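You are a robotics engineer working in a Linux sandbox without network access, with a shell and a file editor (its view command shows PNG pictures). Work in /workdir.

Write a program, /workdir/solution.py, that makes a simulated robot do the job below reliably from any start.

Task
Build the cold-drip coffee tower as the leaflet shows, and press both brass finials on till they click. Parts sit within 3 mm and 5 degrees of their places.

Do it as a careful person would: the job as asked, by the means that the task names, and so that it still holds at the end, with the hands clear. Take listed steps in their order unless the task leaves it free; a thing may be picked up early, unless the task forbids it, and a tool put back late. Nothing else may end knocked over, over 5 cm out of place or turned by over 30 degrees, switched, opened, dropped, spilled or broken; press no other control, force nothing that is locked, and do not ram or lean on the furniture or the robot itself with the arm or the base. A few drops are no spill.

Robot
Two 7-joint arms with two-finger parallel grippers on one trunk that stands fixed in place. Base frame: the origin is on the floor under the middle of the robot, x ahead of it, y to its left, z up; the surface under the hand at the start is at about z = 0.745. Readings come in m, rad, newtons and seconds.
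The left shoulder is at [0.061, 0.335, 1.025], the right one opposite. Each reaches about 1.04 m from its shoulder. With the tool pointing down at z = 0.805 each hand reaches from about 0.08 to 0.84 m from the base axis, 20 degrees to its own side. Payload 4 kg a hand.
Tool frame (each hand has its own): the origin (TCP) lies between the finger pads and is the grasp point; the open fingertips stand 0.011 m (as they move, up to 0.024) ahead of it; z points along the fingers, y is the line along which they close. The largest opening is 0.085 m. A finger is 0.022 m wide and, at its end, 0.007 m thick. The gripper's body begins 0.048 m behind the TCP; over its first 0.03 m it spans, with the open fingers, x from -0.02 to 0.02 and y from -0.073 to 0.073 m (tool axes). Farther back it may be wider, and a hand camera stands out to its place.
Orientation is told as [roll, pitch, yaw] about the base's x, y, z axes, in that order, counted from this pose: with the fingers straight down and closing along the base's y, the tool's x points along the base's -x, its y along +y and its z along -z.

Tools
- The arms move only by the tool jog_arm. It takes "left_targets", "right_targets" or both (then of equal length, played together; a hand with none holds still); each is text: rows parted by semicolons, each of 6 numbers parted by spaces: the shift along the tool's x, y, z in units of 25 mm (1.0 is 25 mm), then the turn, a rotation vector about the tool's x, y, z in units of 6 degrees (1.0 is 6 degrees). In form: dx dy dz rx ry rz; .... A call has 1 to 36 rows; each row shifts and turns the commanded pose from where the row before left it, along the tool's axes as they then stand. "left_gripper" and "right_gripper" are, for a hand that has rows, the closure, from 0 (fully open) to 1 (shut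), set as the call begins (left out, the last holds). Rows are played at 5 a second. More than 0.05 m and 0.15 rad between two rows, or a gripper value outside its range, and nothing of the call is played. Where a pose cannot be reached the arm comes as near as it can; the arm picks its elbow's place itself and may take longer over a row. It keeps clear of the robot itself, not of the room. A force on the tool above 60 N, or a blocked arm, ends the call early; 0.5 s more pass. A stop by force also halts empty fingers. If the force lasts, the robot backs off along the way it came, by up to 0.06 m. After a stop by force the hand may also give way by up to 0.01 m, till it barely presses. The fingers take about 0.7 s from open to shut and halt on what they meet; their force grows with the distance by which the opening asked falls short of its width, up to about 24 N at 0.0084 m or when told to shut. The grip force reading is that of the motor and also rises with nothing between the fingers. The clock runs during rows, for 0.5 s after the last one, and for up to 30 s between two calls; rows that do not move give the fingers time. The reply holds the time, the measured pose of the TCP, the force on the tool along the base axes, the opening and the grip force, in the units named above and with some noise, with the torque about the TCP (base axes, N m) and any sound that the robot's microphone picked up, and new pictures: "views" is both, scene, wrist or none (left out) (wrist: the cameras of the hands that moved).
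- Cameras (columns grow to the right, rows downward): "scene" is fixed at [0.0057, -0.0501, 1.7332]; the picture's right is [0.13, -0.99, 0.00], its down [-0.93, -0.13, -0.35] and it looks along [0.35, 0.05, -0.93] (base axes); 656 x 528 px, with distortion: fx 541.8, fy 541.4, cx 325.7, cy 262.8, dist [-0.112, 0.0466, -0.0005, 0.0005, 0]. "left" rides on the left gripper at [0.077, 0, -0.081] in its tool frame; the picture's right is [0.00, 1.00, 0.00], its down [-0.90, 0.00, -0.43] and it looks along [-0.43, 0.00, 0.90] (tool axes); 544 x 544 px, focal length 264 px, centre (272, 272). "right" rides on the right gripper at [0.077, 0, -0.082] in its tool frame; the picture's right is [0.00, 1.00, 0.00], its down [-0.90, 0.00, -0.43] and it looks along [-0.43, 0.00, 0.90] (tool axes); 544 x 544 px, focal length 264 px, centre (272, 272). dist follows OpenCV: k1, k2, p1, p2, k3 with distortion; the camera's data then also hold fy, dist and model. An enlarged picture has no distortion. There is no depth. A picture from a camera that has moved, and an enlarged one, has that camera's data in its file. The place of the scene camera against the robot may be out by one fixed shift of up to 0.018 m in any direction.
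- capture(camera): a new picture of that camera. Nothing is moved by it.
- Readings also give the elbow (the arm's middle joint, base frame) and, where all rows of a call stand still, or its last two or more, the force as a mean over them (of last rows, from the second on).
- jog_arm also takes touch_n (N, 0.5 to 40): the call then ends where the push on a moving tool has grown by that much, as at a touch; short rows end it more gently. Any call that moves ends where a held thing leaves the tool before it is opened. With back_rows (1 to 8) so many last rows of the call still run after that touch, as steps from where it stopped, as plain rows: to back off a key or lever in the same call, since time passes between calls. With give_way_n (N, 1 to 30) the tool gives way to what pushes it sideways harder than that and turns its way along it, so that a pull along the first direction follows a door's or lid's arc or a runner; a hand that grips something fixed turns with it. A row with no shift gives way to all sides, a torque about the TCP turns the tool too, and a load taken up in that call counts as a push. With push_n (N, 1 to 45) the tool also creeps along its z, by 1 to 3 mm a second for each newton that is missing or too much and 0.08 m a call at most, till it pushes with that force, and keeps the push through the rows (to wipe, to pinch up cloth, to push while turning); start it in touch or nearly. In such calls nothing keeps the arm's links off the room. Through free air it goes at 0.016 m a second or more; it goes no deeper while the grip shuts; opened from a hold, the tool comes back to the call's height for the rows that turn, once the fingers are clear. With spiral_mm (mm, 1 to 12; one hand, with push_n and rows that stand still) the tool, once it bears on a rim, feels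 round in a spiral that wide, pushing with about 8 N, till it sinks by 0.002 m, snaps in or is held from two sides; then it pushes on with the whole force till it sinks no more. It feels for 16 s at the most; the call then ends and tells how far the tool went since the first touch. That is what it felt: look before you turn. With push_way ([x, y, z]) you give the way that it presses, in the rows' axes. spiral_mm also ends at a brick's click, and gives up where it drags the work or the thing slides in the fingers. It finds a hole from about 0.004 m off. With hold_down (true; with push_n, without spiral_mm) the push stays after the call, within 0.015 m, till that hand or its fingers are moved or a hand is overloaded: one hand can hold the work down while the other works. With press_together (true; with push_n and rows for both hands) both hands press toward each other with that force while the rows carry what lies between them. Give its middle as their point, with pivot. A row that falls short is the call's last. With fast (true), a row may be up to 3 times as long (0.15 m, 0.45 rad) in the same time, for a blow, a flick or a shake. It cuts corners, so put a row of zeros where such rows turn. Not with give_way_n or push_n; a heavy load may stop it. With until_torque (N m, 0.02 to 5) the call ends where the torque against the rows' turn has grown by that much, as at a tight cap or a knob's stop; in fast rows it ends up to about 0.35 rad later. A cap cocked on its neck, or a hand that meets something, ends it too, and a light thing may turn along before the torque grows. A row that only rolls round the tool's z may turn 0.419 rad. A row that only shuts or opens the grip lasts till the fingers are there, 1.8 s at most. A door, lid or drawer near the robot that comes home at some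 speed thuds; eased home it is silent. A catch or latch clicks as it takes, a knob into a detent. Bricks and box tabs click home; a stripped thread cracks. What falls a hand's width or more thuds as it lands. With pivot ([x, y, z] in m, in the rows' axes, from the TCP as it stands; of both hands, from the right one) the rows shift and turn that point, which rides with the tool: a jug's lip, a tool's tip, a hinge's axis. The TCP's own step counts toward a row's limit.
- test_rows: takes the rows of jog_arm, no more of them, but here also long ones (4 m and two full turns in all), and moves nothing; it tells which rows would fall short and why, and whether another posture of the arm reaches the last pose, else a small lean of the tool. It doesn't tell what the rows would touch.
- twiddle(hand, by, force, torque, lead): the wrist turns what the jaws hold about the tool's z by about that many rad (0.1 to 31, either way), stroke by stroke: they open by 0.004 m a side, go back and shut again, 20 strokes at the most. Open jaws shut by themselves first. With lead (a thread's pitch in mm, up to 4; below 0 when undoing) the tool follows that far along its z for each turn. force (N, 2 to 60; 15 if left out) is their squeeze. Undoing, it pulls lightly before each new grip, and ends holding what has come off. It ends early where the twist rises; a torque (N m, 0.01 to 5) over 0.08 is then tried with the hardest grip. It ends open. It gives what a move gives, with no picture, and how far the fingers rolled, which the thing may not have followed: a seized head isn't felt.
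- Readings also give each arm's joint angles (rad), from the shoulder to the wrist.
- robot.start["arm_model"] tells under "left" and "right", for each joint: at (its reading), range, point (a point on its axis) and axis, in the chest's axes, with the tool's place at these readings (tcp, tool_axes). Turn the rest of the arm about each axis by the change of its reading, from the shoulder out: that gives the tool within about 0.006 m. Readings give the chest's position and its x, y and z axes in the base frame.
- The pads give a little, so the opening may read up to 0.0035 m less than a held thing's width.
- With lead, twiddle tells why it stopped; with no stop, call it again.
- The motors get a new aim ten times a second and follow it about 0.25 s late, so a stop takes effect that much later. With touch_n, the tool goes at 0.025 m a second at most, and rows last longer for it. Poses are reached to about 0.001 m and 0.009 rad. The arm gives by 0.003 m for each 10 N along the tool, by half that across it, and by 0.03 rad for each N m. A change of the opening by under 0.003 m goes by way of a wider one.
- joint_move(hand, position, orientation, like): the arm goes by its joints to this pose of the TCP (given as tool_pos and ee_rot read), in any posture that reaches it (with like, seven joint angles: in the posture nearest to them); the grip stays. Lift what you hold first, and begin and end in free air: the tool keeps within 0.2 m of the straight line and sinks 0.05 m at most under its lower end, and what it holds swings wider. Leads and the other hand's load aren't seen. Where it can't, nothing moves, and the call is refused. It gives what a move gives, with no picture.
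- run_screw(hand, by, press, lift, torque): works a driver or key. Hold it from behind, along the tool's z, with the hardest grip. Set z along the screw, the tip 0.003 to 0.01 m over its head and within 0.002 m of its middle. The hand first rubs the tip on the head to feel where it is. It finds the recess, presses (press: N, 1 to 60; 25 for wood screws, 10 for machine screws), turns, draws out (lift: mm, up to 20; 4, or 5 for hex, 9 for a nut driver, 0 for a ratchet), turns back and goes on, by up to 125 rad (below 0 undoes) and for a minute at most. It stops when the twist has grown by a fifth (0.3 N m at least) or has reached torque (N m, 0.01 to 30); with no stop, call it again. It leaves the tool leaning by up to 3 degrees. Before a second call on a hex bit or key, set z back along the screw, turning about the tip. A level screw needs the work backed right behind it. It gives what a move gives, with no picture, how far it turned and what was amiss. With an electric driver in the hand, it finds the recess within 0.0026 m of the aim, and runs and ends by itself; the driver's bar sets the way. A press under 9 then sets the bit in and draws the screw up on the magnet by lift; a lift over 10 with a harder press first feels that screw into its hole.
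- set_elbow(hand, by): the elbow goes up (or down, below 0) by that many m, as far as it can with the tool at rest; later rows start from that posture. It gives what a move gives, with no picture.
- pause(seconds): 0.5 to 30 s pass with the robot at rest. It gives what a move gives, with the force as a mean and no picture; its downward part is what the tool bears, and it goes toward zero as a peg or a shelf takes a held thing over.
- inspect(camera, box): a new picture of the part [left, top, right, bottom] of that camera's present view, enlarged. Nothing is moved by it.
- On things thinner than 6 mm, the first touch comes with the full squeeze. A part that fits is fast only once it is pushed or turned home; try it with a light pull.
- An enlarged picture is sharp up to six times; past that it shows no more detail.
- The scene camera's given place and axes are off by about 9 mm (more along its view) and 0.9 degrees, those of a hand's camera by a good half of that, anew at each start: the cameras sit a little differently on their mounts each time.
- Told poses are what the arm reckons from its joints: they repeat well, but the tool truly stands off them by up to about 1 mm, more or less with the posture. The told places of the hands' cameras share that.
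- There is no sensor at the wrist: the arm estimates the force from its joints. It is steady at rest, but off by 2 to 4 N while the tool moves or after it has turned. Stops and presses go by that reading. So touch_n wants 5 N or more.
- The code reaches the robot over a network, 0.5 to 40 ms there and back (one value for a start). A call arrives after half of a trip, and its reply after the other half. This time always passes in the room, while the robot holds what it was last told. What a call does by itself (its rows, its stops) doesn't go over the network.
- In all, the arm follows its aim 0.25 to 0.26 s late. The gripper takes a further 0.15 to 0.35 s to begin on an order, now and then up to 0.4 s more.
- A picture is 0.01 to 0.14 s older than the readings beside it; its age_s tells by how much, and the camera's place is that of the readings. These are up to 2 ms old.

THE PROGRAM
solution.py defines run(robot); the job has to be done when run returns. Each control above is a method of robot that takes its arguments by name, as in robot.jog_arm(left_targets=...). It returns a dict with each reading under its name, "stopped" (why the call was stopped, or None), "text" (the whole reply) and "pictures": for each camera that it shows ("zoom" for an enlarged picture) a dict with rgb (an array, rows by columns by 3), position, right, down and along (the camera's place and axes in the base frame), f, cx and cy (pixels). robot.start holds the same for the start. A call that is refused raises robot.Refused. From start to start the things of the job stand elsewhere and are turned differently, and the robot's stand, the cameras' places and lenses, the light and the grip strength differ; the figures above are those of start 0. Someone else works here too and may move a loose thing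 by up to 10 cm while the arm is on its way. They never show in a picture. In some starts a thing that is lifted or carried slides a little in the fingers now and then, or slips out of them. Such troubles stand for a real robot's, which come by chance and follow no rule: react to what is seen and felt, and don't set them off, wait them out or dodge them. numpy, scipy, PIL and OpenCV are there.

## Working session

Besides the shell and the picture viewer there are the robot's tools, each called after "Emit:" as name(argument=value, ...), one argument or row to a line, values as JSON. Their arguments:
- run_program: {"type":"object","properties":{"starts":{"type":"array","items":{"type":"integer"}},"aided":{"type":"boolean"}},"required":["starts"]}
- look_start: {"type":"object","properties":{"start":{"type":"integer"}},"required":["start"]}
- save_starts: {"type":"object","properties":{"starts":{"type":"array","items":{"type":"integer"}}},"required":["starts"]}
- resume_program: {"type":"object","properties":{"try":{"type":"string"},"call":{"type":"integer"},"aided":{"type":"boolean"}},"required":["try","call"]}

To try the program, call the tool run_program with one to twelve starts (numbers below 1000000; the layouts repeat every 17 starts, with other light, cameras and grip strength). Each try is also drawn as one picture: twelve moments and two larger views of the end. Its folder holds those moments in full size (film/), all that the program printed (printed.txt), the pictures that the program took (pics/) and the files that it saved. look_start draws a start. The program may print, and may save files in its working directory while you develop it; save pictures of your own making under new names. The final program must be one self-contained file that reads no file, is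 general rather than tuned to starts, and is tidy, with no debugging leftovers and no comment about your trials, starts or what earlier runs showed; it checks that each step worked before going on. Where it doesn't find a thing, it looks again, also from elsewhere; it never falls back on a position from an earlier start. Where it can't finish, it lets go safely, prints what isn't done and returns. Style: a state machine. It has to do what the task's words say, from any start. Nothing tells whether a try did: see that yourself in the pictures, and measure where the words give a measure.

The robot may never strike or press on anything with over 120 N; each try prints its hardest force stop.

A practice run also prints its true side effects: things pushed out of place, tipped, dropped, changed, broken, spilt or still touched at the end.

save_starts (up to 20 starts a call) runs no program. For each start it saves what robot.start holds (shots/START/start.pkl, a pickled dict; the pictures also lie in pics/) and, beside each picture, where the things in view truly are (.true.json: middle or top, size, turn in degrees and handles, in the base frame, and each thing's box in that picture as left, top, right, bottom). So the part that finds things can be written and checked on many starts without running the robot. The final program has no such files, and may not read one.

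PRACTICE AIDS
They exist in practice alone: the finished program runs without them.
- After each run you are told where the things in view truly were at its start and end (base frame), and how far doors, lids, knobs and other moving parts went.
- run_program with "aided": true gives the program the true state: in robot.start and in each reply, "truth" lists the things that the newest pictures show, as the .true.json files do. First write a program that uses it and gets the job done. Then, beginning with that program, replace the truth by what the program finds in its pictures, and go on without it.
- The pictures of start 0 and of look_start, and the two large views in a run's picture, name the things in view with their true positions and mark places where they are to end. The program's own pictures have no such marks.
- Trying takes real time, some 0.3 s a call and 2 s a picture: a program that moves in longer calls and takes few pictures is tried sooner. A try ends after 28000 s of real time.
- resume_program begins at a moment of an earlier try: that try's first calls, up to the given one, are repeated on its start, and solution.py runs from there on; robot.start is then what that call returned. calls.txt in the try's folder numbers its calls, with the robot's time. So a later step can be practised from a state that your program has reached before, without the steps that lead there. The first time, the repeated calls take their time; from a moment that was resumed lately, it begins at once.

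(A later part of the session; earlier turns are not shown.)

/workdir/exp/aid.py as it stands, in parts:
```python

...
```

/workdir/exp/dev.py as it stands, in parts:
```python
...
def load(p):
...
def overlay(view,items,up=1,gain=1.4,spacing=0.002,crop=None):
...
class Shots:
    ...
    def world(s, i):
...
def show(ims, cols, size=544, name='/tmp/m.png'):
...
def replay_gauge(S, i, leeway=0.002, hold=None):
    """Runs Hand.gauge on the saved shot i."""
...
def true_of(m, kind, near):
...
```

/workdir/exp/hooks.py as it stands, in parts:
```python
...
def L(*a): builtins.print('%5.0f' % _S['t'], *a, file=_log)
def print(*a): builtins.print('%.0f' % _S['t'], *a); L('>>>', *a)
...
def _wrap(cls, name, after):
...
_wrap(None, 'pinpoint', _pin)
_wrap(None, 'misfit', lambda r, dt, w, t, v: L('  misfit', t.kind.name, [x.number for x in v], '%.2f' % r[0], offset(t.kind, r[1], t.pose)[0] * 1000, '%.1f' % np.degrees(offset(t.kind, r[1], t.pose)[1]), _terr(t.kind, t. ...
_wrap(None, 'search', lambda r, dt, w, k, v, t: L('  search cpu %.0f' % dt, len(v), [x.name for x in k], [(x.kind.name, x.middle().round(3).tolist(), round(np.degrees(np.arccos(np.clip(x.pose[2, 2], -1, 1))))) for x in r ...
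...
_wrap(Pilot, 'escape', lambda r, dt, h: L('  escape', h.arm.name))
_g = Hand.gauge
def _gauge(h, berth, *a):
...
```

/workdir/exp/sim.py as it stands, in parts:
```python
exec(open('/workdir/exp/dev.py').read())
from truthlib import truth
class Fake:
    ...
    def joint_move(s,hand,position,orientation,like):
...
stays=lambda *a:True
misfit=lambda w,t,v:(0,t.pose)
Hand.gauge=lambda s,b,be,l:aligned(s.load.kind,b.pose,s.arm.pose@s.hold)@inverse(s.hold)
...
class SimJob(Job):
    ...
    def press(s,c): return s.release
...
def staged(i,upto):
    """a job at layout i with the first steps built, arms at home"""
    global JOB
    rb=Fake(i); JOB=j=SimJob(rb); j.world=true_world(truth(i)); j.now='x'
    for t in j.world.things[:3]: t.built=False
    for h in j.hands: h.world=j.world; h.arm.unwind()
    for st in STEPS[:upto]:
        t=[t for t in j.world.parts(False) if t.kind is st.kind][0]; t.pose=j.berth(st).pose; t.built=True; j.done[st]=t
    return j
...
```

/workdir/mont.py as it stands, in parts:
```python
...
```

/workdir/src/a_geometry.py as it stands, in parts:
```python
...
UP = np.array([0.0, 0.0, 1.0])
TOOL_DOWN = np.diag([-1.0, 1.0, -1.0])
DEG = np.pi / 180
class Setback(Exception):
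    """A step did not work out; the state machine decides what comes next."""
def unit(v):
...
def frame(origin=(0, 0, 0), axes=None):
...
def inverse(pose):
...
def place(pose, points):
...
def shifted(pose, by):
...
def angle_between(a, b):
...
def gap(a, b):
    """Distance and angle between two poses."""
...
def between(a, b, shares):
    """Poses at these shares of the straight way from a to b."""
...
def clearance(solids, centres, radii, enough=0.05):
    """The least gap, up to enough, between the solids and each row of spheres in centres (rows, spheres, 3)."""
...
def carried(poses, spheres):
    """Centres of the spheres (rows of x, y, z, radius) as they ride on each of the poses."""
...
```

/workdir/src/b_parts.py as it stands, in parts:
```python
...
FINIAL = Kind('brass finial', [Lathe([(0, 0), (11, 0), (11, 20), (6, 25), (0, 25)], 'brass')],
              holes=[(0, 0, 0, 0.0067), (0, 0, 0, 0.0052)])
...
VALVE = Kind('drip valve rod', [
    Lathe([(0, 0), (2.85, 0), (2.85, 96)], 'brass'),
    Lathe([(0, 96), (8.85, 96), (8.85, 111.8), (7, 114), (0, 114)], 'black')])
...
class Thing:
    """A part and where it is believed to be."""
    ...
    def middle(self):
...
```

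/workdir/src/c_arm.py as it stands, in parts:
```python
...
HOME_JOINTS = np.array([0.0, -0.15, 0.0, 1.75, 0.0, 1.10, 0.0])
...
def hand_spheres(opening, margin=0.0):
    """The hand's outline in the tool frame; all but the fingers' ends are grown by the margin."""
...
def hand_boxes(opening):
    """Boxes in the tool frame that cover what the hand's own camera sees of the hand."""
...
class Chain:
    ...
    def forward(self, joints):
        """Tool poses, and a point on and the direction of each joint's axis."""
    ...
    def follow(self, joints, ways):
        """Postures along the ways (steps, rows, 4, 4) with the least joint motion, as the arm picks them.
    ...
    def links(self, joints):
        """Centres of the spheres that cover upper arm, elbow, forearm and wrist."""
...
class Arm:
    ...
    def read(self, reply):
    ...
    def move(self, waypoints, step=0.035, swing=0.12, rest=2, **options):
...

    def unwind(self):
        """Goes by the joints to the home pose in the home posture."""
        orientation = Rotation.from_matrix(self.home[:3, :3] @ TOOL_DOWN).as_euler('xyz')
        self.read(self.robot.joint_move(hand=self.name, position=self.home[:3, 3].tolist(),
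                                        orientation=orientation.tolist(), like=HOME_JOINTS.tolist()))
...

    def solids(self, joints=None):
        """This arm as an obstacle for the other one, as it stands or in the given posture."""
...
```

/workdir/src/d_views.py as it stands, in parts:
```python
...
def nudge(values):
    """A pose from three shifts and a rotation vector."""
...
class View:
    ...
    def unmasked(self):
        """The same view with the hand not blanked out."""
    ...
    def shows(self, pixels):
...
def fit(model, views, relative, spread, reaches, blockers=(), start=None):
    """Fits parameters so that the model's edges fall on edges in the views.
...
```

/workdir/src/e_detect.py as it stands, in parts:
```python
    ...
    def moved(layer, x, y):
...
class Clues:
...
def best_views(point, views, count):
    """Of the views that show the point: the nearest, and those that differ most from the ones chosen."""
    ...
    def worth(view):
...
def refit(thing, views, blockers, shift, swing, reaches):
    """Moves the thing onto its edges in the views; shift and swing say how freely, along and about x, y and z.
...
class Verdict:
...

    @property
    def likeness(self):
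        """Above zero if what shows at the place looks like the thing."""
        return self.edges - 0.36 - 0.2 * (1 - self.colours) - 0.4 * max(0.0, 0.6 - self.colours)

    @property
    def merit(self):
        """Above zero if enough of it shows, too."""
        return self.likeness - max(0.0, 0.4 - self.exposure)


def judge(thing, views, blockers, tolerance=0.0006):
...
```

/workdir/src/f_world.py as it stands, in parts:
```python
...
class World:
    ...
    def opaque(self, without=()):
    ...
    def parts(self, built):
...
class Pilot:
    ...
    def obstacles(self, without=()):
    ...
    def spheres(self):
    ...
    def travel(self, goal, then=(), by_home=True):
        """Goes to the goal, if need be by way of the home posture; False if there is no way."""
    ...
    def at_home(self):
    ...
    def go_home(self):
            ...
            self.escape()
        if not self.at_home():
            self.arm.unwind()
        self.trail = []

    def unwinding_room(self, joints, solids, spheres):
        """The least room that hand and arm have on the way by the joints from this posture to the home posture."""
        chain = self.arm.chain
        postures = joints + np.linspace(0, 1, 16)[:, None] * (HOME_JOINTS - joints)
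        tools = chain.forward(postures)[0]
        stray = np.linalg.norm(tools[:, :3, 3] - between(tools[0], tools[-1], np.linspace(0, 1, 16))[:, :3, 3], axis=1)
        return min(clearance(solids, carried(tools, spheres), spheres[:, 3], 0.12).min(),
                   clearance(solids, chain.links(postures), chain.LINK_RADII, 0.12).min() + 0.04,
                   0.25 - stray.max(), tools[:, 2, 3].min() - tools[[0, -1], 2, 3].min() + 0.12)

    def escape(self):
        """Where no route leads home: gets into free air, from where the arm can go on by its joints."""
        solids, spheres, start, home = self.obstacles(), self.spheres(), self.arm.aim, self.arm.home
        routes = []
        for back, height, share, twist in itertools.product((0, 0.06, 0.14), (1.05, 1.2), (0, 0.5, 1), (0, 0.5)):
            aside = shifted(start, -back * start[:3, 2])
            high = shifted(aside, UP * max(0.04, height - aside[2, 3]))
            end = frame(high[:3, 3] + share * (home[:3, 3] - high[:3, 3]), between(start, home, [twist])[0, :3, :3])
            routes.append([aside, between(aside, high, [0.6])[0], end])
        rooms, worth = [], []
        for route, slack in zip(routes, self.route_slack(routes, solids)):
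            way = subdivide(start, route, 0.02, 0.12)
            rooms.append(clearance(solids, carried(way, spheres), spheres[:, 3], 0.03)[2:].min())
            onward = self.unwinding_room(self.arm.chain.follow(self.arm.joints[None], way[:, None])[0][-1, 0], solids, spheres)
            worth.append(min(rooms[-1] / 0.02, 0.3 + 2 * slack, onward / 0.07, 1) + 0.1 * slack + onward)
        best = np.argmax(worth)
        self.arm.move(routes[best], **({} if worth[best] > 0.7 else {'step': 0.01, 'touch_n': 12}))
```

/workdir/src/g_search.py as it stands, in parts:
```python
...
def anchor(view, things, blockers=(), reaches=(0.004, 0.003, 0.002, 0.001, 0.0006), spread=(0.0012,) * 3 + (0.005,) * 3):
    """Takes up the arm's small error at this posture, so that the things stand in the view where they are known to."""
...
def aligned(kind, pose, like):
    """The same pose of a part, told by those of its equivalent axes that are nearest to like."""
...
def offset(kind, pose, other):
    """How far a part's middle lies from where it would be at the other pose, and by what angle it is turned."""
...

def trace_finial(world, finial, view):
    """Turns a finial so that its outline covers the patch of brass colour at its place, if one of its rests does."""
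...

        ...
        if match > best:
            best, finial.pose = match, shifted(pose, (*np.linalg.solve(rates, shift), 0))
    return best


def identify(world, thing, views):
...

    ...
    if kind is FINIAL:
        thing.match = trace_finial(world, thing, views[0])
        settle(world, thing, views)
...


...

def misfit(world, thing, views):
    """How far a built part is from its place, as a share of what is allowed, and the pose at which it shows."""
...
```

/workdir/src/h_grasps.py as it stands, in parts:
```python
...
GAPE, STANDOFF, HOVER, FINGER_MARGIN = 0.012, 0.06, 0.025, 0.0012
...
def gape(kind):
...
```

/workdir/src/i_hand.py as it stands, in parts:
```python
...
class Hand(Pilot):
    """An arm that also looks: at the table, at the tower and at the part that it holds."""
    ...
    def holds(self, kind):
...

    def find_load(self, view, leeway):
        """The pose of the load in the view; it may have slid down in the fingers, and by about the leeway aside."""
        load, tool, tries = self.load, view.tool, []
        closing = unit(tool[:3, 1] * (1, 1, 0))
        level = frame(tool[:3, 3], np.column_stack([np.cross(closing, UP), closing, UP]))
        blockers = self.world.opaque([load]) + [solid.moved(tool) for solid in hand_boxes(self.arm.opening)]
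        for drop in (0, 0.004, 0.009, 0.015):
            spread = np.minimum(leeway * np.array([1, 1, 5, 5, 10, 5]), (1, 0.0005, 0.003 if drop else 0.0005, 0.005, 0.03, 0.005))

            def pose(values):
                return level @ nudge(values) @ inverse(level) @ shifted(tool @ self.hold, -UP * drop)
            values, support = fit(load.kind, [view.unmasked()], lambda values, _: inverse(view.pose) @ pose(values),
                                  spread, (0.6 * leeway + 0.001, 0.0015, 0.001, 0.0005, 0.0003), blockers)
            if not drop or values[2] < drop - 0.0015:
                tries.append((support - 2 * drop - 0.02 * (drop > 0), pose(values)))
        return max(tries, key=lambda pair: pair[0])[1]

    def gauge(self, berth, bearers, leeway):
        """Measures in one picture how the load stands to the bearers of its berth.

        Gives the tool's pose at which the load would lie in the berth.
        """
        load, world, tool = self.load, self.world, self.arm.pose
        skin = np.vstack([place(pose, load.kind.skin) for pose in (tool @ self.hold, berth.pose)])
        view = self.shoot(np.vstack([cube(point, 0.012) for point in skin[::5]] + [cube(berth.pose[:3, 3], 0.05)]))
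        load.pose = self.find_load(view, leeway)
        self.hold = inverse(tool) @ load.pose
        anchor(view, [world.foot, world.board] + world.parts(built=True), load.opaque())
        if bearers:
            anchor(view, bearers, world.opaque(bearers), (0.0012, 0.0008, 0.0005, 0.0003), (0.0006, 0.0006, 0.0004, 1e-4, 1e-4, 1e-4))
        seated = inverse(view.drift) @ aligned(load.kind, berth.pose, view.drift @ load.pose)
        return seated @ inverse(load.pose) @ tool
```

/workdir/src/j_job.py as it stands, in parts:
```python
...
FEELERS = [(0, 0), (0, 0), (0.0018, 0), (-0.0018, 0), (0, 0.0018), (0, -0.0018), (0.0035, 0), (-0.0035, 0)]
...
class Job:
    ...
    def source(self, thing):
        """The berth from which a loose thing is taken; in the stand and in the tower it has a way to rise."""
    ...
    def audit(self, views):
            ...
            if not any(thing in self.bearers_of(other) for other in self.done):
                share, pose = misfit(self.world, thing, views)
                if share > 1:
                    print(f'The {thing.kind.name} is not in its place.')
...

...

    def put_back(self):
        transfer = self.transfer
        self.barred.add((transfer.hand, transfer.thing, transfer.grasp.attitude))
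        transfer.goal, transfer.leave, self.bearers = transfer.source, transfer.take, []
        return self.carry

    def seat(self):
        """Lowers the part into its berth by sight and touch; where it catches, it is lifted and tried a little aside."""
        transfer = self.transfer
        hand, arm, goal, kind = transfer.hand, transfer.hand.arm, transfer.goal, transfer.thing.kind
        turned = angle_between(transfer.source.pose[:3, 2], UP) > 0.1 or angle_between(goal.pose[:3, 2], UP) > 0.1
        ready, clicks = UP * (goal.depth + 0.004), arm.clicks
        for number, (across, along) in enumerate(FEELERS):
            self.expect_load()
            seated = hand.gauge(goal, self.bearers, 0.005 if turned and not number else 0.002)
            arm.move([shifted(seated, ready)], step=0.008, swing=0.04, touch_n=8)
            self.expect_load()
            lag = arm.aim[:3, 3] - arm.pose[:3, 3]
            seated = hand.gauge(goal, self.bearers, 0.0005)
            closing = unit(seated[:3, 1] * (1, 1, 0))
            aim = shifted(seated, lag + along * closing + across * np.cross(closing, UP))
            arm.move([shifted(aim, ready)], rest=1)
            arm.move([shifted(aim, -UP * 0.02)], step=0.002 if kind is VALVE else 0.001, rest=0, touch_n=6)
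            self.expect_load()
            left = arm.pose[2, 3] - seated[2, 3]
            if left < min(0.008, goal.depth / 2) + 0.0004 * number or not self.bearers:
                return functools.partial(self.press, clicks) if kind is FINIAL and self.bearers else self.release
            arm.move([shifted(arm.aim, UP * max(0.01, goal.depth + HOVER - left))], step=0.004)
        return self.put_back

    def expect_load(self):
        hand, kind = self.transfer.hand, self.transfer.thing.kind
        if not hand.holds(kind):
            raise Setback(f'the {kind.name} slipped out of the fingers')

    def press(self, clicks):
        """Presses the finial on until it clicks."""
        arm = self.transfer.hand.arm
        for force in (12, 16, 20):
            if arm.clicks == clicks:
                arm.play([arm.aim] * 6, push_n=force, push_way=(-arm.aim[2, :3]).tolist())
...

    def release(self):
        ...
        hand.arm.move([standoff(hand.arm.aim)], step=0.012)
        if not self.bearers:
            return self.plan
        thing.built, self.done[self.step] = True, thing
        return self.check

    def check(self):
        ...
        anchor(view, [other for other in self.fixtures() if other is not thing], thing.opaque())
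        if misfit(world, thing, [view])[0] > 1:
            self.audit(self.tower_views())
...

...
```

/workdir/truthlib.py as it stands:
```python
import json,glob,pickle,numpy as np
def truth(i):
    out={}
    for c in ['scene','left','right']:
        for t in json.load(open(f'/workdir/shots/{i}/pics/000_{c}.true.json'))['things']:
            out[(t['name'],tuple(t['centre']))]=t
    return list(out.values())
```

```bash
cd /workdir && python3 - <<'P'
s=open('src/c_arm.py').read()
a=s.index('    def unwind(self):'); b=s.index('    def solids(self, joints=None):')
s=s[:a]+'''    def swing(self, joints):
        """Goes by the joints to this posture."""
        pose = self.chain.forward(joints[None])[0][0]
        orientation = Rotation.from_matrix(pose[:3, :3] @ TOOL_DOWN).as_euler('xyz')
        self.read(self.robot.joint_move(hand=self.name, position=pose[:3, 3].tolist(),
                                        orientation=orientation.tolist(), like=joints.tolist()))
        self.aim = pose if gap(pose, self.pose)[0] < 0.0015 else self.pose

'''+s[b:]
open('src/c_arm.py','w').write(s)
s=open('src/f_world.py').read()
a=s.index('        if not self.at_home():\n            self.arm.unwind()'); b=s.index('    def escape(self):')
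s=s[:a]+'''        if not self.at_home():
            self.unwind()
        self.trail = []

    def unwind(self):
        """Goes by the joints to the home posture; a way that the robot finds too sweeping is taken in pieces."""
        arm = self.arm
        try:
            arm.swing(HOME_JOINTS)
        except arm.robot.Refused:
            if self.unwinding(arm.joints, self.obstacles(), self.spheres())[0] < 0.02:
                raise
            for joints in np.linspace(arm.joints, HOME_JOINTS, 7)[1:]:
                arm.swing(joints)

    def unwinding(self, joints, solids, spheres):
        """Of the way by the joints from this posture home: the least room for hand and arm, and the tool's sweep."""
        chain, shares = self.arm.chain, np.linspace(0, 1, 16)
        postures = joints + shares[:, None] * (HOME_JOINTS - joints)
        tools = chain.forward(postures)[0]
        room = min(clearance(solids, carried(tools, spheres), spheres[:, 3], 0.12).min(),
                   clearance(solids, chain.links(postures), chain.LINK_RADII, 0.12).min() + 0.04)
        return room, np.linalg.norm((tools - between(tools[0], tools[-1], shares))[:, :3, 3], axis=1).max()

'''+s[b:]
s=s.replace('''            onward = self.unwinding_room(self.arm.chain.follow(self.arm.joints[None], way[:, None])[0][-1, 0], solids, spheres)
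            worth.append(min(rooms[-1] / 0.02, 0.3 + 2 * slack, onward / 0.07, 1) + 0.1 * slack + onward)
''','''            onward, sweep = self.unwinding(self.arm.chain.follow(self.arm.joints[None], way[:, None])[0][-1, 0], solids, spheres)
            worth.append(min(room / 0.02, 0.3 + 2 * slack, onward / 0.07, 1) + 0.1 * slack + onward - 0.5 * sweep)
''').replace("            rooms.append(clearance(solids, carried(way, spheres), spheres[:, 3], 0.03)[2:].min())","            room = clearance(solids, carried(way, spheres), spheres[:, 3], 0.03)[2:].min()").replace("        rooms, worth = [], []\n","        worth = []\n")
open('src/f_world.py','w').write(s)
s=open('src/j_job.py').read()
s=s.replace("            arm.unwind()\n","            arm.swing(HOME_JOINTS)\n")
open('src/j_job.py','w').write(s)
s=open('exp/sim.py').read()
s=s.replace("h.arm.unwind()","h.arm.swing(HOME_JOINTS)").replace("misfit=lambda w,t,v:(0,t.pose)","misfit=lambda w,t,v,*a:(0,t.pose)")
open('exp/sim.py','w').write(s)
P
cat > /tmp/a.py <<'P'
exec(open('/workdir/exp/dev.py').read())
import collections
st=collections.defaultdict(list)
for run in ['014_start17','015_start21','016_start33','016_start48','017_start64','017_start50','017_start26','017_start24']:
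  S=Shots(run)
  for i,m in enumerate(S.raw):
    if m['state']!='seat' or S.raw[i-1]['state']=='seat' and not (run=='017_start64' and i in(77,78,79,92)): continue
    r,h,v,b=replay_gauge(S,i,0.002)
    tool=m['tool']; W=h.world
    bl=W.opaque([h.load])+[s.moved(tool) for s in hand_boxes(m['opening'])]
    v.drift=np.eye(4)
    j=judge(h.load,[v.unmasked()],bl)
    wrong=[judge(Thing(h.load.kind,shifted(h.load.pose,UP*d)),[v.unmasked()],bl).edges for d in (0.01,0.025)]
    st[h.load.kind.name].append('%s#%d %.2f(%.2f)'%(run[-2:],i,j.edges,max(wrong)))
for k in st: print(k,' '.join(st[k]))
S=Shots('017_start64'); ims=[]
for i in (76,78,79,99):
    r,h,v,b=replay_gauge(S,i,0.002); v.drift=np.eye(4); ims.append(overlay(v.unmasked(),[(h.load.kind,h.load.pose)],1,1.8,0.003))
show(ims,4,420)
P
python3 /tmp/a.py
```

```text
carafe 17#23 0.62(0.44) 21#27 0.68(0.43) 33#23 0.49(0.24) 48#31 0.54(0.43) 64#23 0.65(0.43) 50#23 0.55(0.29) 26#23 0.64(0.44) 24#23 0.59(0.43)
long dark pillar 17#29 0.69(0.42) 17#35 0.76(0.46) 21#43 0.71(0.41) 21#49 0.77(0.50) 33#29 0.71(0.37) 33#35 0.66(0.40) 48#41 0.62(0.40) 48#47 0.63(0.45) 64#29 0.71(0.48) 64#35 0.73(0.45) 50#29 0.78(0.43) 50#35 0.76(0.46) 26#29 0.70(0.40) 26#35 0.73(0.48) 24#29 0.70(0.42) 24#35 0.72(0.44)
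tower shelf 17#41 0.79(0.17) 17#71 0.73(0.16) 21#55 0.80(0.17) 21#85 0.84(0.22) 33#41 0.71(0.11) 33#72 0.73(0.10) 48#53 0.73(0.14) 48#83 0.73(0.13) 64#58 0.78(0.19) 64#113 0.76(0.16) 50#41 0.82(0.21) 50#93 0.81(0.15) 26#41 0.75(0.13) 26#71 0.80(0.17) 24#41 0.79(0.24) 24#71 0.72(0.14)
short brew cylinder 17#47 0.80(0.42) 21#61 0.70(0.26) 33#47 0.70(0.27) 48#59 0.64(0.22) 64#64 0.74(0.40) 50#49 0.82(0.36) 26#47 0.65(0.19) 24#47 0.67(0.18)
drip spreader 17#53 0.78(0.47) 21#67 0.79(0.46) 33#53 0.77(0.29) 48#65 0.77(0.41) 64#70 0.74(0.53) 50#55 0.86(0.45) 50#75 0.82(0.36) 26#53 0.77(0.39) 24#53 0.75(0.36)
short pale pillar 17#59 0.76(0.47) 17#65 0.76(0.50) 21#73 0.78(0.36) 21#79 0.78(0.47) 33#59 0.71(0.34) 33#65 0.71(0.46) 48#71 0.67(0.44) 48#77 0.76(0.54) 64#76 0.29(0.24) 64#77 0.37(0.24) 64#78 0.38(0.27) 64#79 0.35(0.24) 64#92 0.39(0.24) 64#99 0.73(0.47) 64#107 0.77(0.58) 50#81 0.77(0.49) 50#87 0.79(0.55) 26#59 0.81(0.43) 26#65 0.77(0.55) 24#59 0.77(0.55) 24#65 0.77(0.42)
brass finial 17#77 0.85(0.48) 17#83 0.81(0.33) 21#91 0.83(0.54) 21#97 0.83(0.43) 33#78 0.81(0.40) 48#89 0.79(0.52) 48#95 0.84(0.38) 64#121 0.82(0.38) 64#127 0.78(0.40) 64#132 0.58(0.29) 50#99 0.89(0.45) 50#105 0.73(0.39) 50#139 0.63(0.36) 26#77 0.89(0.37) 24#77 0.83(0.40) 24#83 0.85(0.36)
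tall water tank 17#104 0.71(0.24) 21#103 0.71(0.30) 48#101 0.73(0.39) 64#138 0.81(0.45) 50#160 0.76(0.31) 24#89 0.71(0.17)
tank lid 17#110 0.80(0.32) 21#109 0.85(0.30) 48#107 0.81(0.39) 64#146 0.83(0.38) 50#166 0.88(0.39) 24#95 0.81(0.35)
drip valve rod 17#116 0.92(0.81) 21#115 0.81(0.43) 48#113 0.90(0.79) 64#152 0.92(0.79) 50#172 0.94(0.83) 24#101 0.92(0.78)
```

View /tmp/m.png

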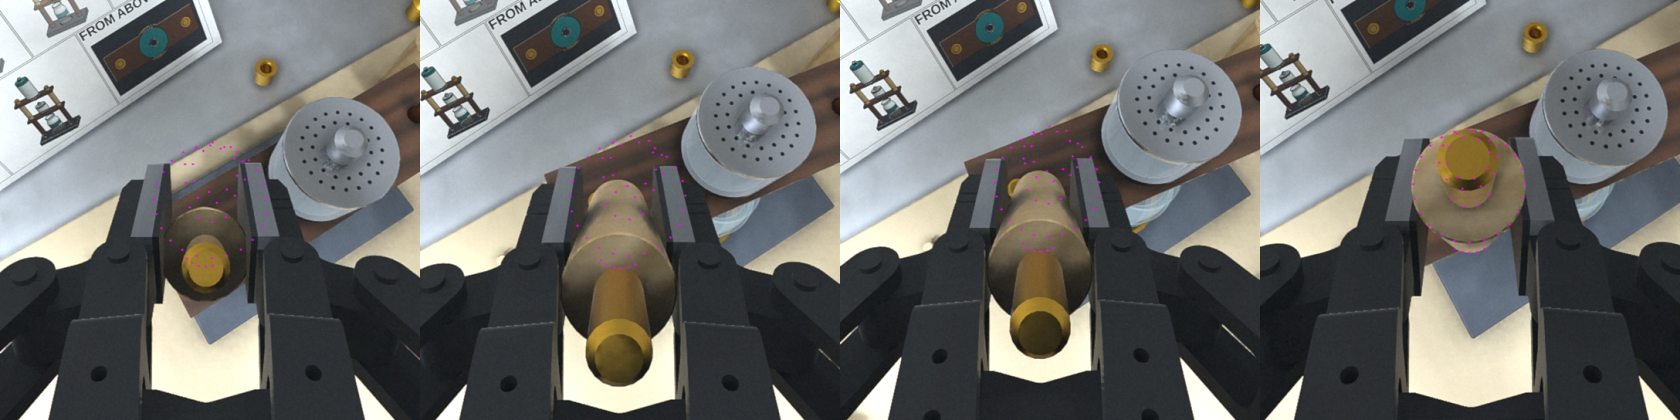

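```bash
cd /workdir && python3 - <<'P'
s=open('src/i_hand.py').read()
a=s.index('    def find_load(self, view, leeway):'); b=s.index('    def gauge(self, berth, bearers, leeway):')
s=s[:a]+'''    def find_load(self, view, leeway):
        """The pose of the load in the view; it may have slid down in the fingers, and by about the leeway aside.

        Where that does not bear it out, it is sought wherever it may have slid or swung between the pads.
        """
        kind, tool, view = self.load.kind, view.tool, view.unmasked()
        closing = unit(tool[:3, 1] * (1, 1, 0))
        level = frame(tool[:3, 3], np.column_stack([np.cross(closing, UP), closing, UP]))
        blockers = self.world.opaque([self.load]) + [solid.moved(tool) for solid in hand_boxes(self.arm.opening)]

        def slid(ahead, drop, swing):
            return level @ nudge((ahead, 0, -drop, 0, swing, 0)) @ inverse(level) @ tool @ self.hold

        def attempt(start, leeway, rise):
            def pose(values):
                return level @ nudge(values) @ inverse(level) @ start
            spread = np.minimum(leeway * np.array([1, 1, 5, 5, 10, 5]), (1, 0.0005, rise, 0.005, 0.05, 0.005))
            values, support = fit(kind, [view], lambda values, _: inverse(view.pose) @ pose(values),
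                                  spread, (0.6 * leeway + 0.001, 0.0015, 0.001, 0.0005, 0.0003), blockers)
            return support, pose(values), values[2]
        tries = [attempt(slid(0, 0, 0), leeway, 0.0005)]
        for drop in (0.004, 0.009, 0.015):
            support, pose, rise = attempt(slid(0, drop, 0), leeway, 0.003)
            tries += [(support - 2 * drop - 0.02, pose)] * bool(rise < drop - 0.0015)
        if max(entry[0] for entry in tries) < 0.6:
            drops = np.arange(-0.005, min(kind.height / 2, 0.045), 0.005)
            starts = [slid(*way) for way in itertools.product((-0.007, 0, 0.007), drops, np.arange(-24, 25, 8) * DEG)]
            starts.sort(key=lambda start: -judge(Thing(kind, start), [view], blockers, 0.0015).edges)
            tries += [(support - 0.15, pose) for support, pose, _ in (attempt(start, 0.004, 0.003) for start in starts[:10])]
        print(['%.2f' % entry[0] for entry in tries]) if DEBUG else 0
        return max(tries, key=lambda entry: entry[0])[1]

'''+s[b:]
open('src/i_hand.py','w').write(s)
P
cat > /tmp/a.py <<'P'
exec(open('/workdir/exp/dev.py').read())
DEBUG=True
S=Shots('017_start64'); ims=[]
for i in (76,77,78,79,92,93,99,132):
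    t0=time.time(); r,h,v,b=replay_gauge(S,i,0.002); v.drift=np.eye(4); ims.append(overlay(v.unmasked(),[(h.load.kind,h.load.pose)],1,1.8,0.001))
    m=S.raw[i]; tr=min([t for t in m['truth'] if t['name']==h.load.kind.name],key=lambda t:np.linalg.norm(t['centre']-h.load.middle()))
    print(i,(h.load.middle()-tr['centre'])*1000,'%.0f'%np.degrees(angle_between(h.load.pose[:3,2],UP)),tr['tilt'],'%.1fs'%(time.time()-t0))
show(ims,4,420)
for run,i in (('016_start33',23),('016_start48',31),('017_start50',23),('017_start50',139)):
    S=Shots(run); r,h,v,b=replay_gauge(S,i,0.002); print((h.load.middle()-true_of(S.raw[i],h.load.kind,h.load.middle()))*1000)
P
python3 /tmp/a.py
```

```text
['0.35', '0.29', '0.30', '0.31', '0.68', '0.68', '0.67', '0.67', '0.41', '0.36', '0.39', '0.39', '0.34', '0.63']
76 [-0.45  0.54  3.45] 9 9 3.5s
['0.40', '0.32', '0.34', '0.31', '0.38', '0.63', '0.67', '0.34', '0.42', '0.36', '0.66', '0.37', '0.33', '0.43']
77 [-0.56  0.6   3.17] 9 9 3.4s
['0.41', '0.38', '0.29', '0.32', '0.33', '0.30', '0.40', '0.26', '0.32', '0.26', '0.22', '0.42', '0.22', '0.69']
78 [-1.14  0.62  2.74] 19 18 3.6s
['0.38', '0.35', '0.29', '0.32', '0.29', '0.32', '0.48', '0.70', '0.69', '0.67', '0.21', '0.57', '0.30', '0.26']
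79 [-1.    0.58  3.56] 19 19 3.6s
['0.44', '0.29', '0.25', '0.34', '0.38', '0.28', '0.31', '0.22', '0.40', '0.30', '0.33', '0.65', '0.52']
92 [-0.36 -1.72  1.32] 19 19 3.5s
['0.41', '0.28', '0.30', '0.58', '0.70', '0.70', '0.32', '0.29', '0.21', '0.33', '0.23', '0.36', '0.32']
93 [-0.23 -0.84  3.53] 17 17 3.5s
['0.78', '0.49']
99 [-1.19  0.82  0.7 ] 0 1 0.5s
['0.54', '0.43', '0.32', '0.23', '0.46', '0.47', '0.42', '0.31', '0.34', '0.22', '0.44', '0.41', '0.42', '0.32']
132 [0.64 0.08 2.6 ] 1 0 1.9s
['0.46', '0.26', '0.25', '0.27', '0.38', '0.38', '0.32', '0.25', '0.38', '0.25', '0.38', '0.27', '0.14']
[-1.8  -0.56  0.99]
['0.55', '0.39', '0.36', '0.42', '0.42', '0.27', '0.28', '0.30', '0.42', '0.25', '0.29', '0.29', '0.30']
[-1.66 -0.62  1.86]
['0.54', '0.30', '0.33', '0.33', '0.42', '0.42', '0.35', '0.42', '0.35', '0.19', '0.32', '0.19', '0.22']
[-2.02 -0.96  0.25]
['0.61', '0.31', '0.42', '0.41']
[ 0.92 -0.99  2.8 ]
```

View /tmp/m.png

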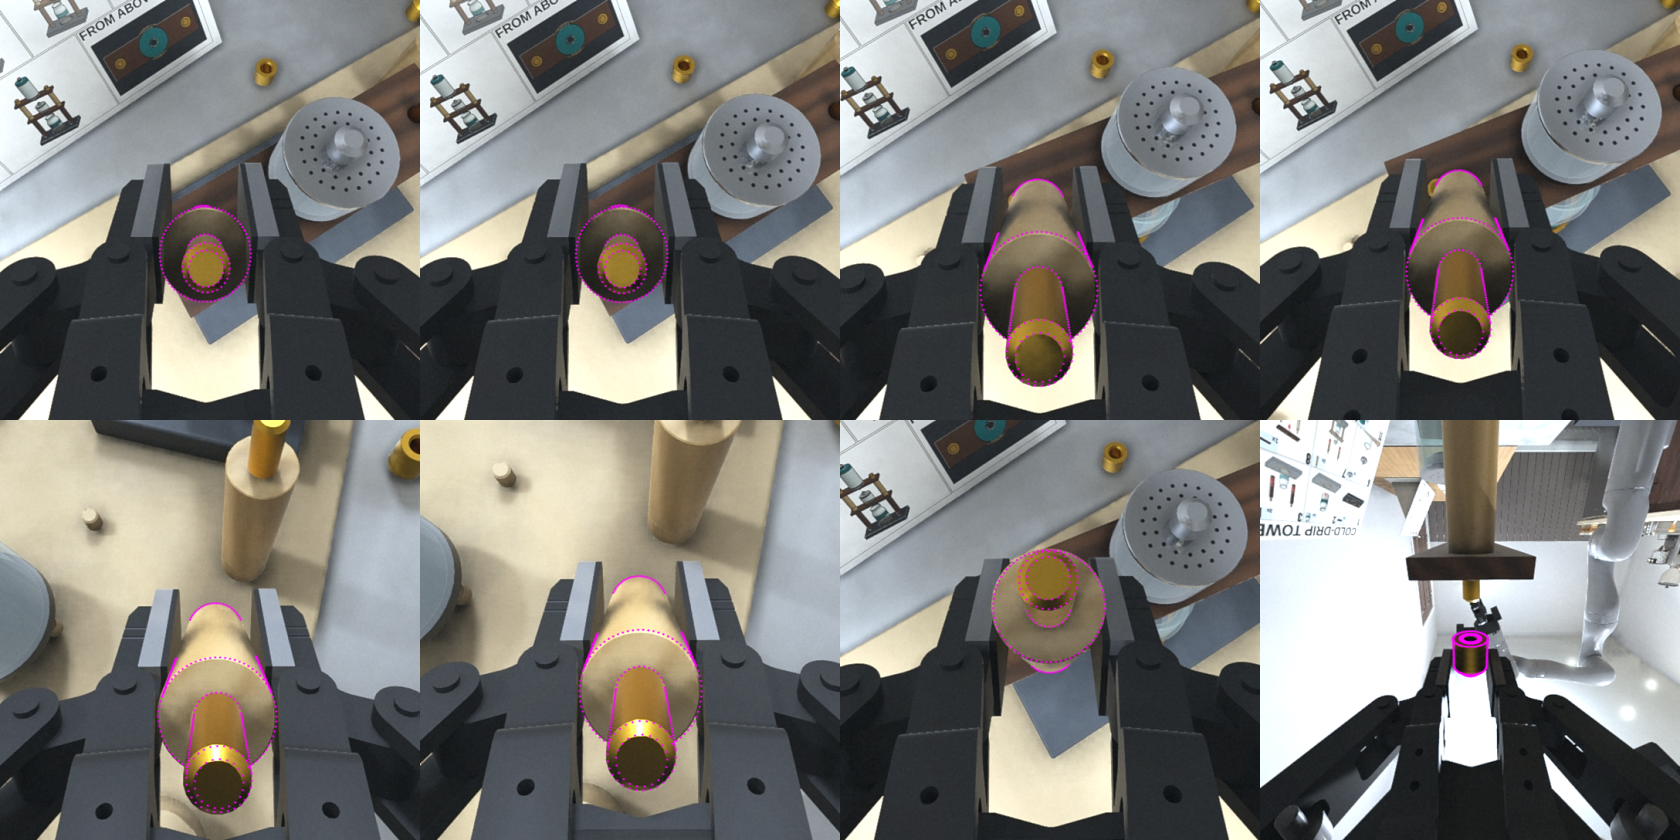

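```bash
cd /workdir && python3 - <<'P'
s=open('src/i_hand.py').read()
s=s.replace("        print(['%.2f' % entry[0] for entry in tries]) if DEBUG else 0\n","").replace("starts[:10]","starts[:16]")
s=s.replace('''    def find_load(self, view, leeway):''','''    def fits(self, pose):
        """Whether the hand has room to stand at the pose and to let go there."""
        spheres = hand_spheres(gape(self.load.kind), 0.002)
        return clearance(self.obstacles(), carried(pose[None], spheres), spheres[:, 3])[0] > 0

    def find_load(self, view, leeway):''')
s=s.replace('''        load, world, tool = self.load, self.world, self.arm.pose
        skin =''','''        self.expect_load()
        load, world, tool = self.load, self.world, self.arm.pose
        skin =''')
s=s.replace('''    def fits(self, pose):''','''    def expect_load(self):
        if not self.holds(self.load.kind):
            raise Setback(f'the {self.load.kind.name} slipped out of the fingers')

    def fits(self, pose):''')
open('src/i_hand.py','w').write(s)

s=open('src/j_job.py').read()
a=s.index('    def put_back(self):'); b=s.index('    def press(self, clicks):')
s=s[:a]+'''    def put_back(self):
        """Makes the place that the part came from its goal."""
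        transfer = self.transfer
        hand, thing = transfer.hand, transfer.thing
        self.barred.add((hand, thing, transfer.grasp.attitude))
        transfer.leave = aligned(thing.kind, transfer.source.pose, transfer.take @ hand.hold) @ inverse(hand.hold)
        transfer.goal, self.bearers = transfer.source, []
        return self.carry

    def seat(self):
        """Lowers the part into its berth by sight and touch; where it catches, it is lifted and tried a little aside."""
        transfer = self.transfer
        hand, arm, goal, kind = transfer.hand, transfer.hand.arm, transfer.goal, transfer.thing.kind
        turned = angle_between(transfer.source.pose[:3, 2], UP) > 0.1 or angle_between(goal.pose[:3, 2], UP) > 0.1
        hover, clicks = UP * (goal.depth + HOVER), arm.clicks
        for number, feeler in enumerate(FEELERS):
            seated = hand.gauge(goal, self.bearers, 0.005 if turned and not number else 0.002)
            distance, angle = gap(shifted(seated, hover), arm.aim)
            if distance > 0.012 or angle > 8 * DEG:
                if not hand.fits(seated) or not hand.travel(shifted(seated, hover), [seated]):
                    break
                seated = hand.gauge(goal, self.bearers, 0.002)
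            left = self.lower(seated, *feeler)
            if self.bearers and left < min(0.008, goal.depth / 2) + 0.0004 * number:
                return functools.partial(self.press, clicks) if kind is FINIAL else self.release
            if not self.bearers and (left < 0.006 or number > 1):
                return self.release
            arm.move([shifted(arm.aim, UP * max(0.01, goal.depth + HOVER - left))], step=0.004)
        if goal is transfer.source:
            raise Setback(f'the {kind.name} cannot be put back')
        return self.put_back

    def lower(self, seated, across, along):
        """Goes down until the part touches, with a last look just over the berth; gives the height that is left."""
        hand, goal = self.transfer.hand, self.transfer.goal
        arm, ready = hand.arm, UP * (goal.depth + 0.004)
        if arm.move([shifted(seated, ready)], step=0.008, swing=0.04, touch_n=8):
            lag = arm.aim[:3, 3] - arm.pose[:3, 3]
            seated = hand.gauge(goal, self.bearers, 0.0005)
            closing = unit(seated[:3, 1] * (1, 1, 0))
            aim = shifted(seated, lag + along * closing + across * np.cross(closing, UP))
            if arm.move([shifted(aim, ready)], step=0.004, swing=0.04, rest=1, touch_n=8):
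                arm.move([shifted(aim, -UP * 0.02)], step=0.002 if hand.load.kind is VALVE else 0.001, rest=0, touch_n=6)
        hand.expect_load()
        return arm.pose[2, 3] - seated[2, 3]

'''+s[b:]
s=s.replace('''        if not self.bearers:
            return self.plan
        thing.built''','''        if not self.bearers:
            return self.recover if transfer.goal is transfer.source else self.plan
        thing.built''')
s=s.replace('''                share, pose = misfit(self.world, thing, views)
                if share > 1:''','''                share, pose = misfit(self.world, thing, views, hidden=0)
                if share > 1:''')
s=s.replace("        if misfit(world, thing, [view])[0] > 1:","        if misfit(world, thing, [view], hidden=np.inf)[0] > 1:")
open('src/j_job.py','w').write(s)

s=open('src/g_search.py').read()
a=s.index('def misfit(')
s=s[:a]+'''def misfit(world, thing, views, hidden):
    """How far a built part is from its place, as a share of what is allowed, and the pose at which it shows.

    The share is infinite if the part is not there, and the one given as hidden if the views hardly show its place.
    """
    views, blockers, tries = best_views(thing.middle(), views, 4), world.opaque([thing]), []
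    views = [view for view in views if judge(thing, [view], blockers).exposure > 0.3]
    if not views:
        return hidden, thing.pose
    for raised in (0, 0.005, 0.012):
        trial = Thing(thing.kind, shifted(thing.pose, UP * raised))
        refit(trial, views, blockers, (0.002, 0.002, 0.002), 0.04, (0.002, 0.0012, 0.0008, 0.0005))
        tries.append((judge(trial, views, blockers).merit + (0 if raised else 0.04), trial))
    merit, trial = max(tries, key=lambda pair: pair[0])
    shift, angle = offset(thing.kind, trial.pose, thing.pose)
    share = max(np.linalg.norm(shift[:2]) / 0.004, shift[2] / 0.003, angle / max(4 * DEG, 0.002 / thing.kind.extent))
    return (share if merit > -0.05 else np.inf), trial.pose
'''
s=s.replace("thing.match = trace_finial(","trace_finial(").replace("            best, finial.pose = match, shifted(pose, (*np.linalg.solve(rates, shift), 0))\n    return best\n","            best, finial.pose = match, shifted(pose, (*np.linalg.solve(rates, shift), 0))\n")
s=s.replace("def trace_finial(world, finial, view):","def trace_finial(finial, view):").replace("trace_finial(world, thing, views[0])","trace_finial(thing, views[0])")
open('src/g_search.py','w').write(s)
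s=open('src/e_detect.py').read()
s=s.replace('''    @property
    def likeness(self):
        """Above zero if what shows at the place looks like the thing."""
        return self.edges - 0.36 - 0.2 * (1 - self.colours) - 0.4 * max(0.0, 0.6 - self.colours)

    @property
    def merit(self):
        """Above zero if enough of it shows, too."""
        return self.likeness - max(0.0, 0.4 - self.exposure)
''','''    @property
    def merit(self):
        """Above zero if the thing is borne out."""
        return self.edges - 0.36 - 0.2 * (1 - self.colours) - 0.4 * max(0.0, 0.6 - self.colours) - max(0.0, 0.4 - self.exposure)
''')
open('src/e_detect.py','w').write(s)
s=open('exp/hooks.py').read()
s=s.replace("lambda r, dt, w, t, v: L('  misfit'","lambda r, dt, w, t, v, hidden: L('  misfit'")
s=s.replace("_g = Hand.gauge","_wrap(Arm, 'swing', lambda r, dt, a, q: np.abs(q).sum() == np.abs(HOME_JOINTS).sum() or L('  swing piece', q))\n_g = Hand.gauge")
open('exp/hooks.py','w').write(s)
s=open('exp/sim.py').read()
s=s.replace("misfit=lambda w,t,v,*a:(0,t.pose)","misfit=lambda w,t,v,hidden:(0,t.pose)")
open('exp/sim.py','w').write(s)
P
cat > exp/misfits.py <<'P'
exec(open('/workdir/exp/dev.py').read())
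import collections
st=collections.defaultdict(list)
for run in sys.argv[1:]:
  S=Shots(run); i=0
  while i<len(S.raw):
    m=S.raw[i]
    if m['state'] in('verify','recover'):
        j=i
        while j<len(S.raw) and S.raw[j]['state']==m['state']: j+=1
        W=S.world(i); views=[S.view(k) for k in range(i,j)]
        for v in views: anchor(v,[W.foot,W.board]+W.parts(True))
        for t in W.parts(True):
            sh,p=misfit(W,t,views,-1); tr=true_of(m,t.kind,t.middle())
            mer=judge(Thing(t.kind,p),[v for v in views if judge(t,[v],W.opaque([t])).exposure>0.3] or views,W.opaque([t])).merit
            st[t.kind.name].append('%s#%d %.1f/%.2f%s'%(run[-2:],i,sh,mer,'' if np.linalg.norm(tr-t.middle())<0.006 else '(OFF)'))
        i=j
    else: i+=1
for k in st: print(k,' '.join(st[k]))
P
export OMP_NUM_THREADS=1; (python3 exp/sim.py 9 16 > /tmp/s1.txt 2>&1 &) ; python3 exp/misfits.py 014_start17 015_start21 016_start48 017_start64 017_start50 017_start26 017_start24; sleep 100; cat /tmp/s1.txt
```

```text
long dark pillar 17#89 0.3/0.40 17#89 3.8/0.35 17#121 0.2/0.47 17#121 4.2/0.42 21#118 0.3/0.35 21#118 0.2/0.32 48#116 0.3/0.42 48#116 4.1/0.33 64#43 0.0/0.29 64#43 0.1/0.30 64#155 inf/-0.37(OFF) 64#155 0.2/0.46 50#60 0.4/0.42 50#60 0.1/0.45 50#110 0.1/0.39 50#110 0.1/0.34 50#122 0.2/0.41 50#122 0.2/0.35 50#145 0.3/0.41 50#145 0.1/0.35 50#175 0.3/0.28 50#175 0.5/0.17 26#94 0.4/0.33 26#94 0.3/0.45 26#106 0.4/0.34 26#106 0.3/0.44 24#104 0.5/0.38 24#104 0.2/0.44
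short pale pillar 17#89 0.4/0.47 17#89 0.1/0.44 17#121 0.2/0.45 17#121 0.4/0.42 21#118 0.3/0.42 21#118 0.1/0.41 48#116 0.6/0.35 48#116 0.4/0.42 64#155 0.3/0.43 64#155 0.5/0.40 50#110 0.2/0.41 50#110 0.1/0.42 50#122 0.2/0.40 50#122 0.1/0.42 50#145 0.1/0.39 50#145 0.1/0.42 50#175 0.3/0.48 50#175 0.3/0.47 26#94 0.3/0.41 26#94 0.4/0.45 26#106 0.3/0.41 26#106 0.4/0.44 24#104 0.5/0.41 24#104 0.5/0.36
tower shelf 17#89 0.5/0.28 17#89 0.1/0.42 17#121 0.6/0.28 17#121 0.1/0.32 21#118 0.1/0.28 21#118 0.1/0.26 48#116 0.6/0.22 48#116 0.2/0.24 64#155 0.1/0.21 64#155 inf/-0.18(OFF) 50#60 0.2/0.34 50#110 0.2/0.29 50#110 0.1/0.41 50#122 0.2/0.30 50#122 0.1/0.41 50#145 0.3/0.30 50#145 0.1/0.41 50#175 0.4/0.25 50#175 0.1/0.33 26#94 0.2/0.35 26#94 0.1/0.37 26#106 0.2/0.34 26#106 0.1/0.38 24#104 0.1/0.27 24#104 0.1/0.21
carafe 17#89 0.2/0.27 17#121 0.3/0.28 21#118 0.4/0.27 48#116 0.4/0.22 64#43 0.2/0.20 64#155 0.2/0.32 50#60 0.2/0.19 50#110 0.2/0.31 50#122 0.2/0.32 50#145 0.2/0.31 50#175 0.3/0.26 26#94 0.2/0.26 26#106 0.2/0.25 24#104 0.3/0.28
short brew cylinder 17#89 0.4/0.21 17#121 0.6/0.18 21#118 0.2/0.22 48#116 0.2/0.13 64#155 4.3/-0.02(OFF) 50#60 0.1/0.37 50#110 0.1/0.35 50#122 0.1/0.34 50#145 0.1/0.35 50#175 0.1/0.21 26#94 0.2/0.23 26#106 0.2/0.20 24#104 0.2/0.23
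drip spreader 17#89 -1.0/-0.21 17#121 0.5/0.10 21#118 0.4/0.18 48#116 0.4/0.01 64#155 inf/-0.35(OFF) 50#110 0.3/0.20 50#122 0.3/0.14 50#145 0.3/0.17 50#175 0.3/0.03 26#94 0.4/0.08 26#106 0.5/0.04 24#104 0.5/0.09
brass finial 17#89 0.2/0.36 17#89 0.2/0.37 17#121 0.2/0.12 17#121 0.3/0.12 21#118 0.2/0.22 21#118 0.4/0.17 48#116 0.2/0.04 48#116 0.3/0.02 64#155 0.2/0.24 64#155 0.2/0.04 50#110 0.2/0.38 50#122 0.2/0.39 50#145 0.2/0.33 50#145 0.2/0.39 50#175 0.2/0.14 50#175 0.2/0.18 26#94 0.2/0.31 26#106 0.2/0.29 24#104 0.1/0.20 24#104 0.2/0.01
drip valve rod 17#121 0.3/0.09 21#118 0.1/0.18 48#116 0.1/0.02 64#155 0.2/0.09 50#175 0.2/0.18 24#104 0.2/0.08
tank lid 17#121 0.1/0.32 21#118 0.2/0.29 48#116 0.1/0.23 64#155 0.1/0.30 50#175 0.1/0.32 24#104 0.1/0.27
tall water tank 17#121 0.3/0.23 21#118 0.1/0.24 48#116 0.2/0.17 64#155 0.1/0.20 50#175 0.1/0.29 24#104 0.1/0.18
```

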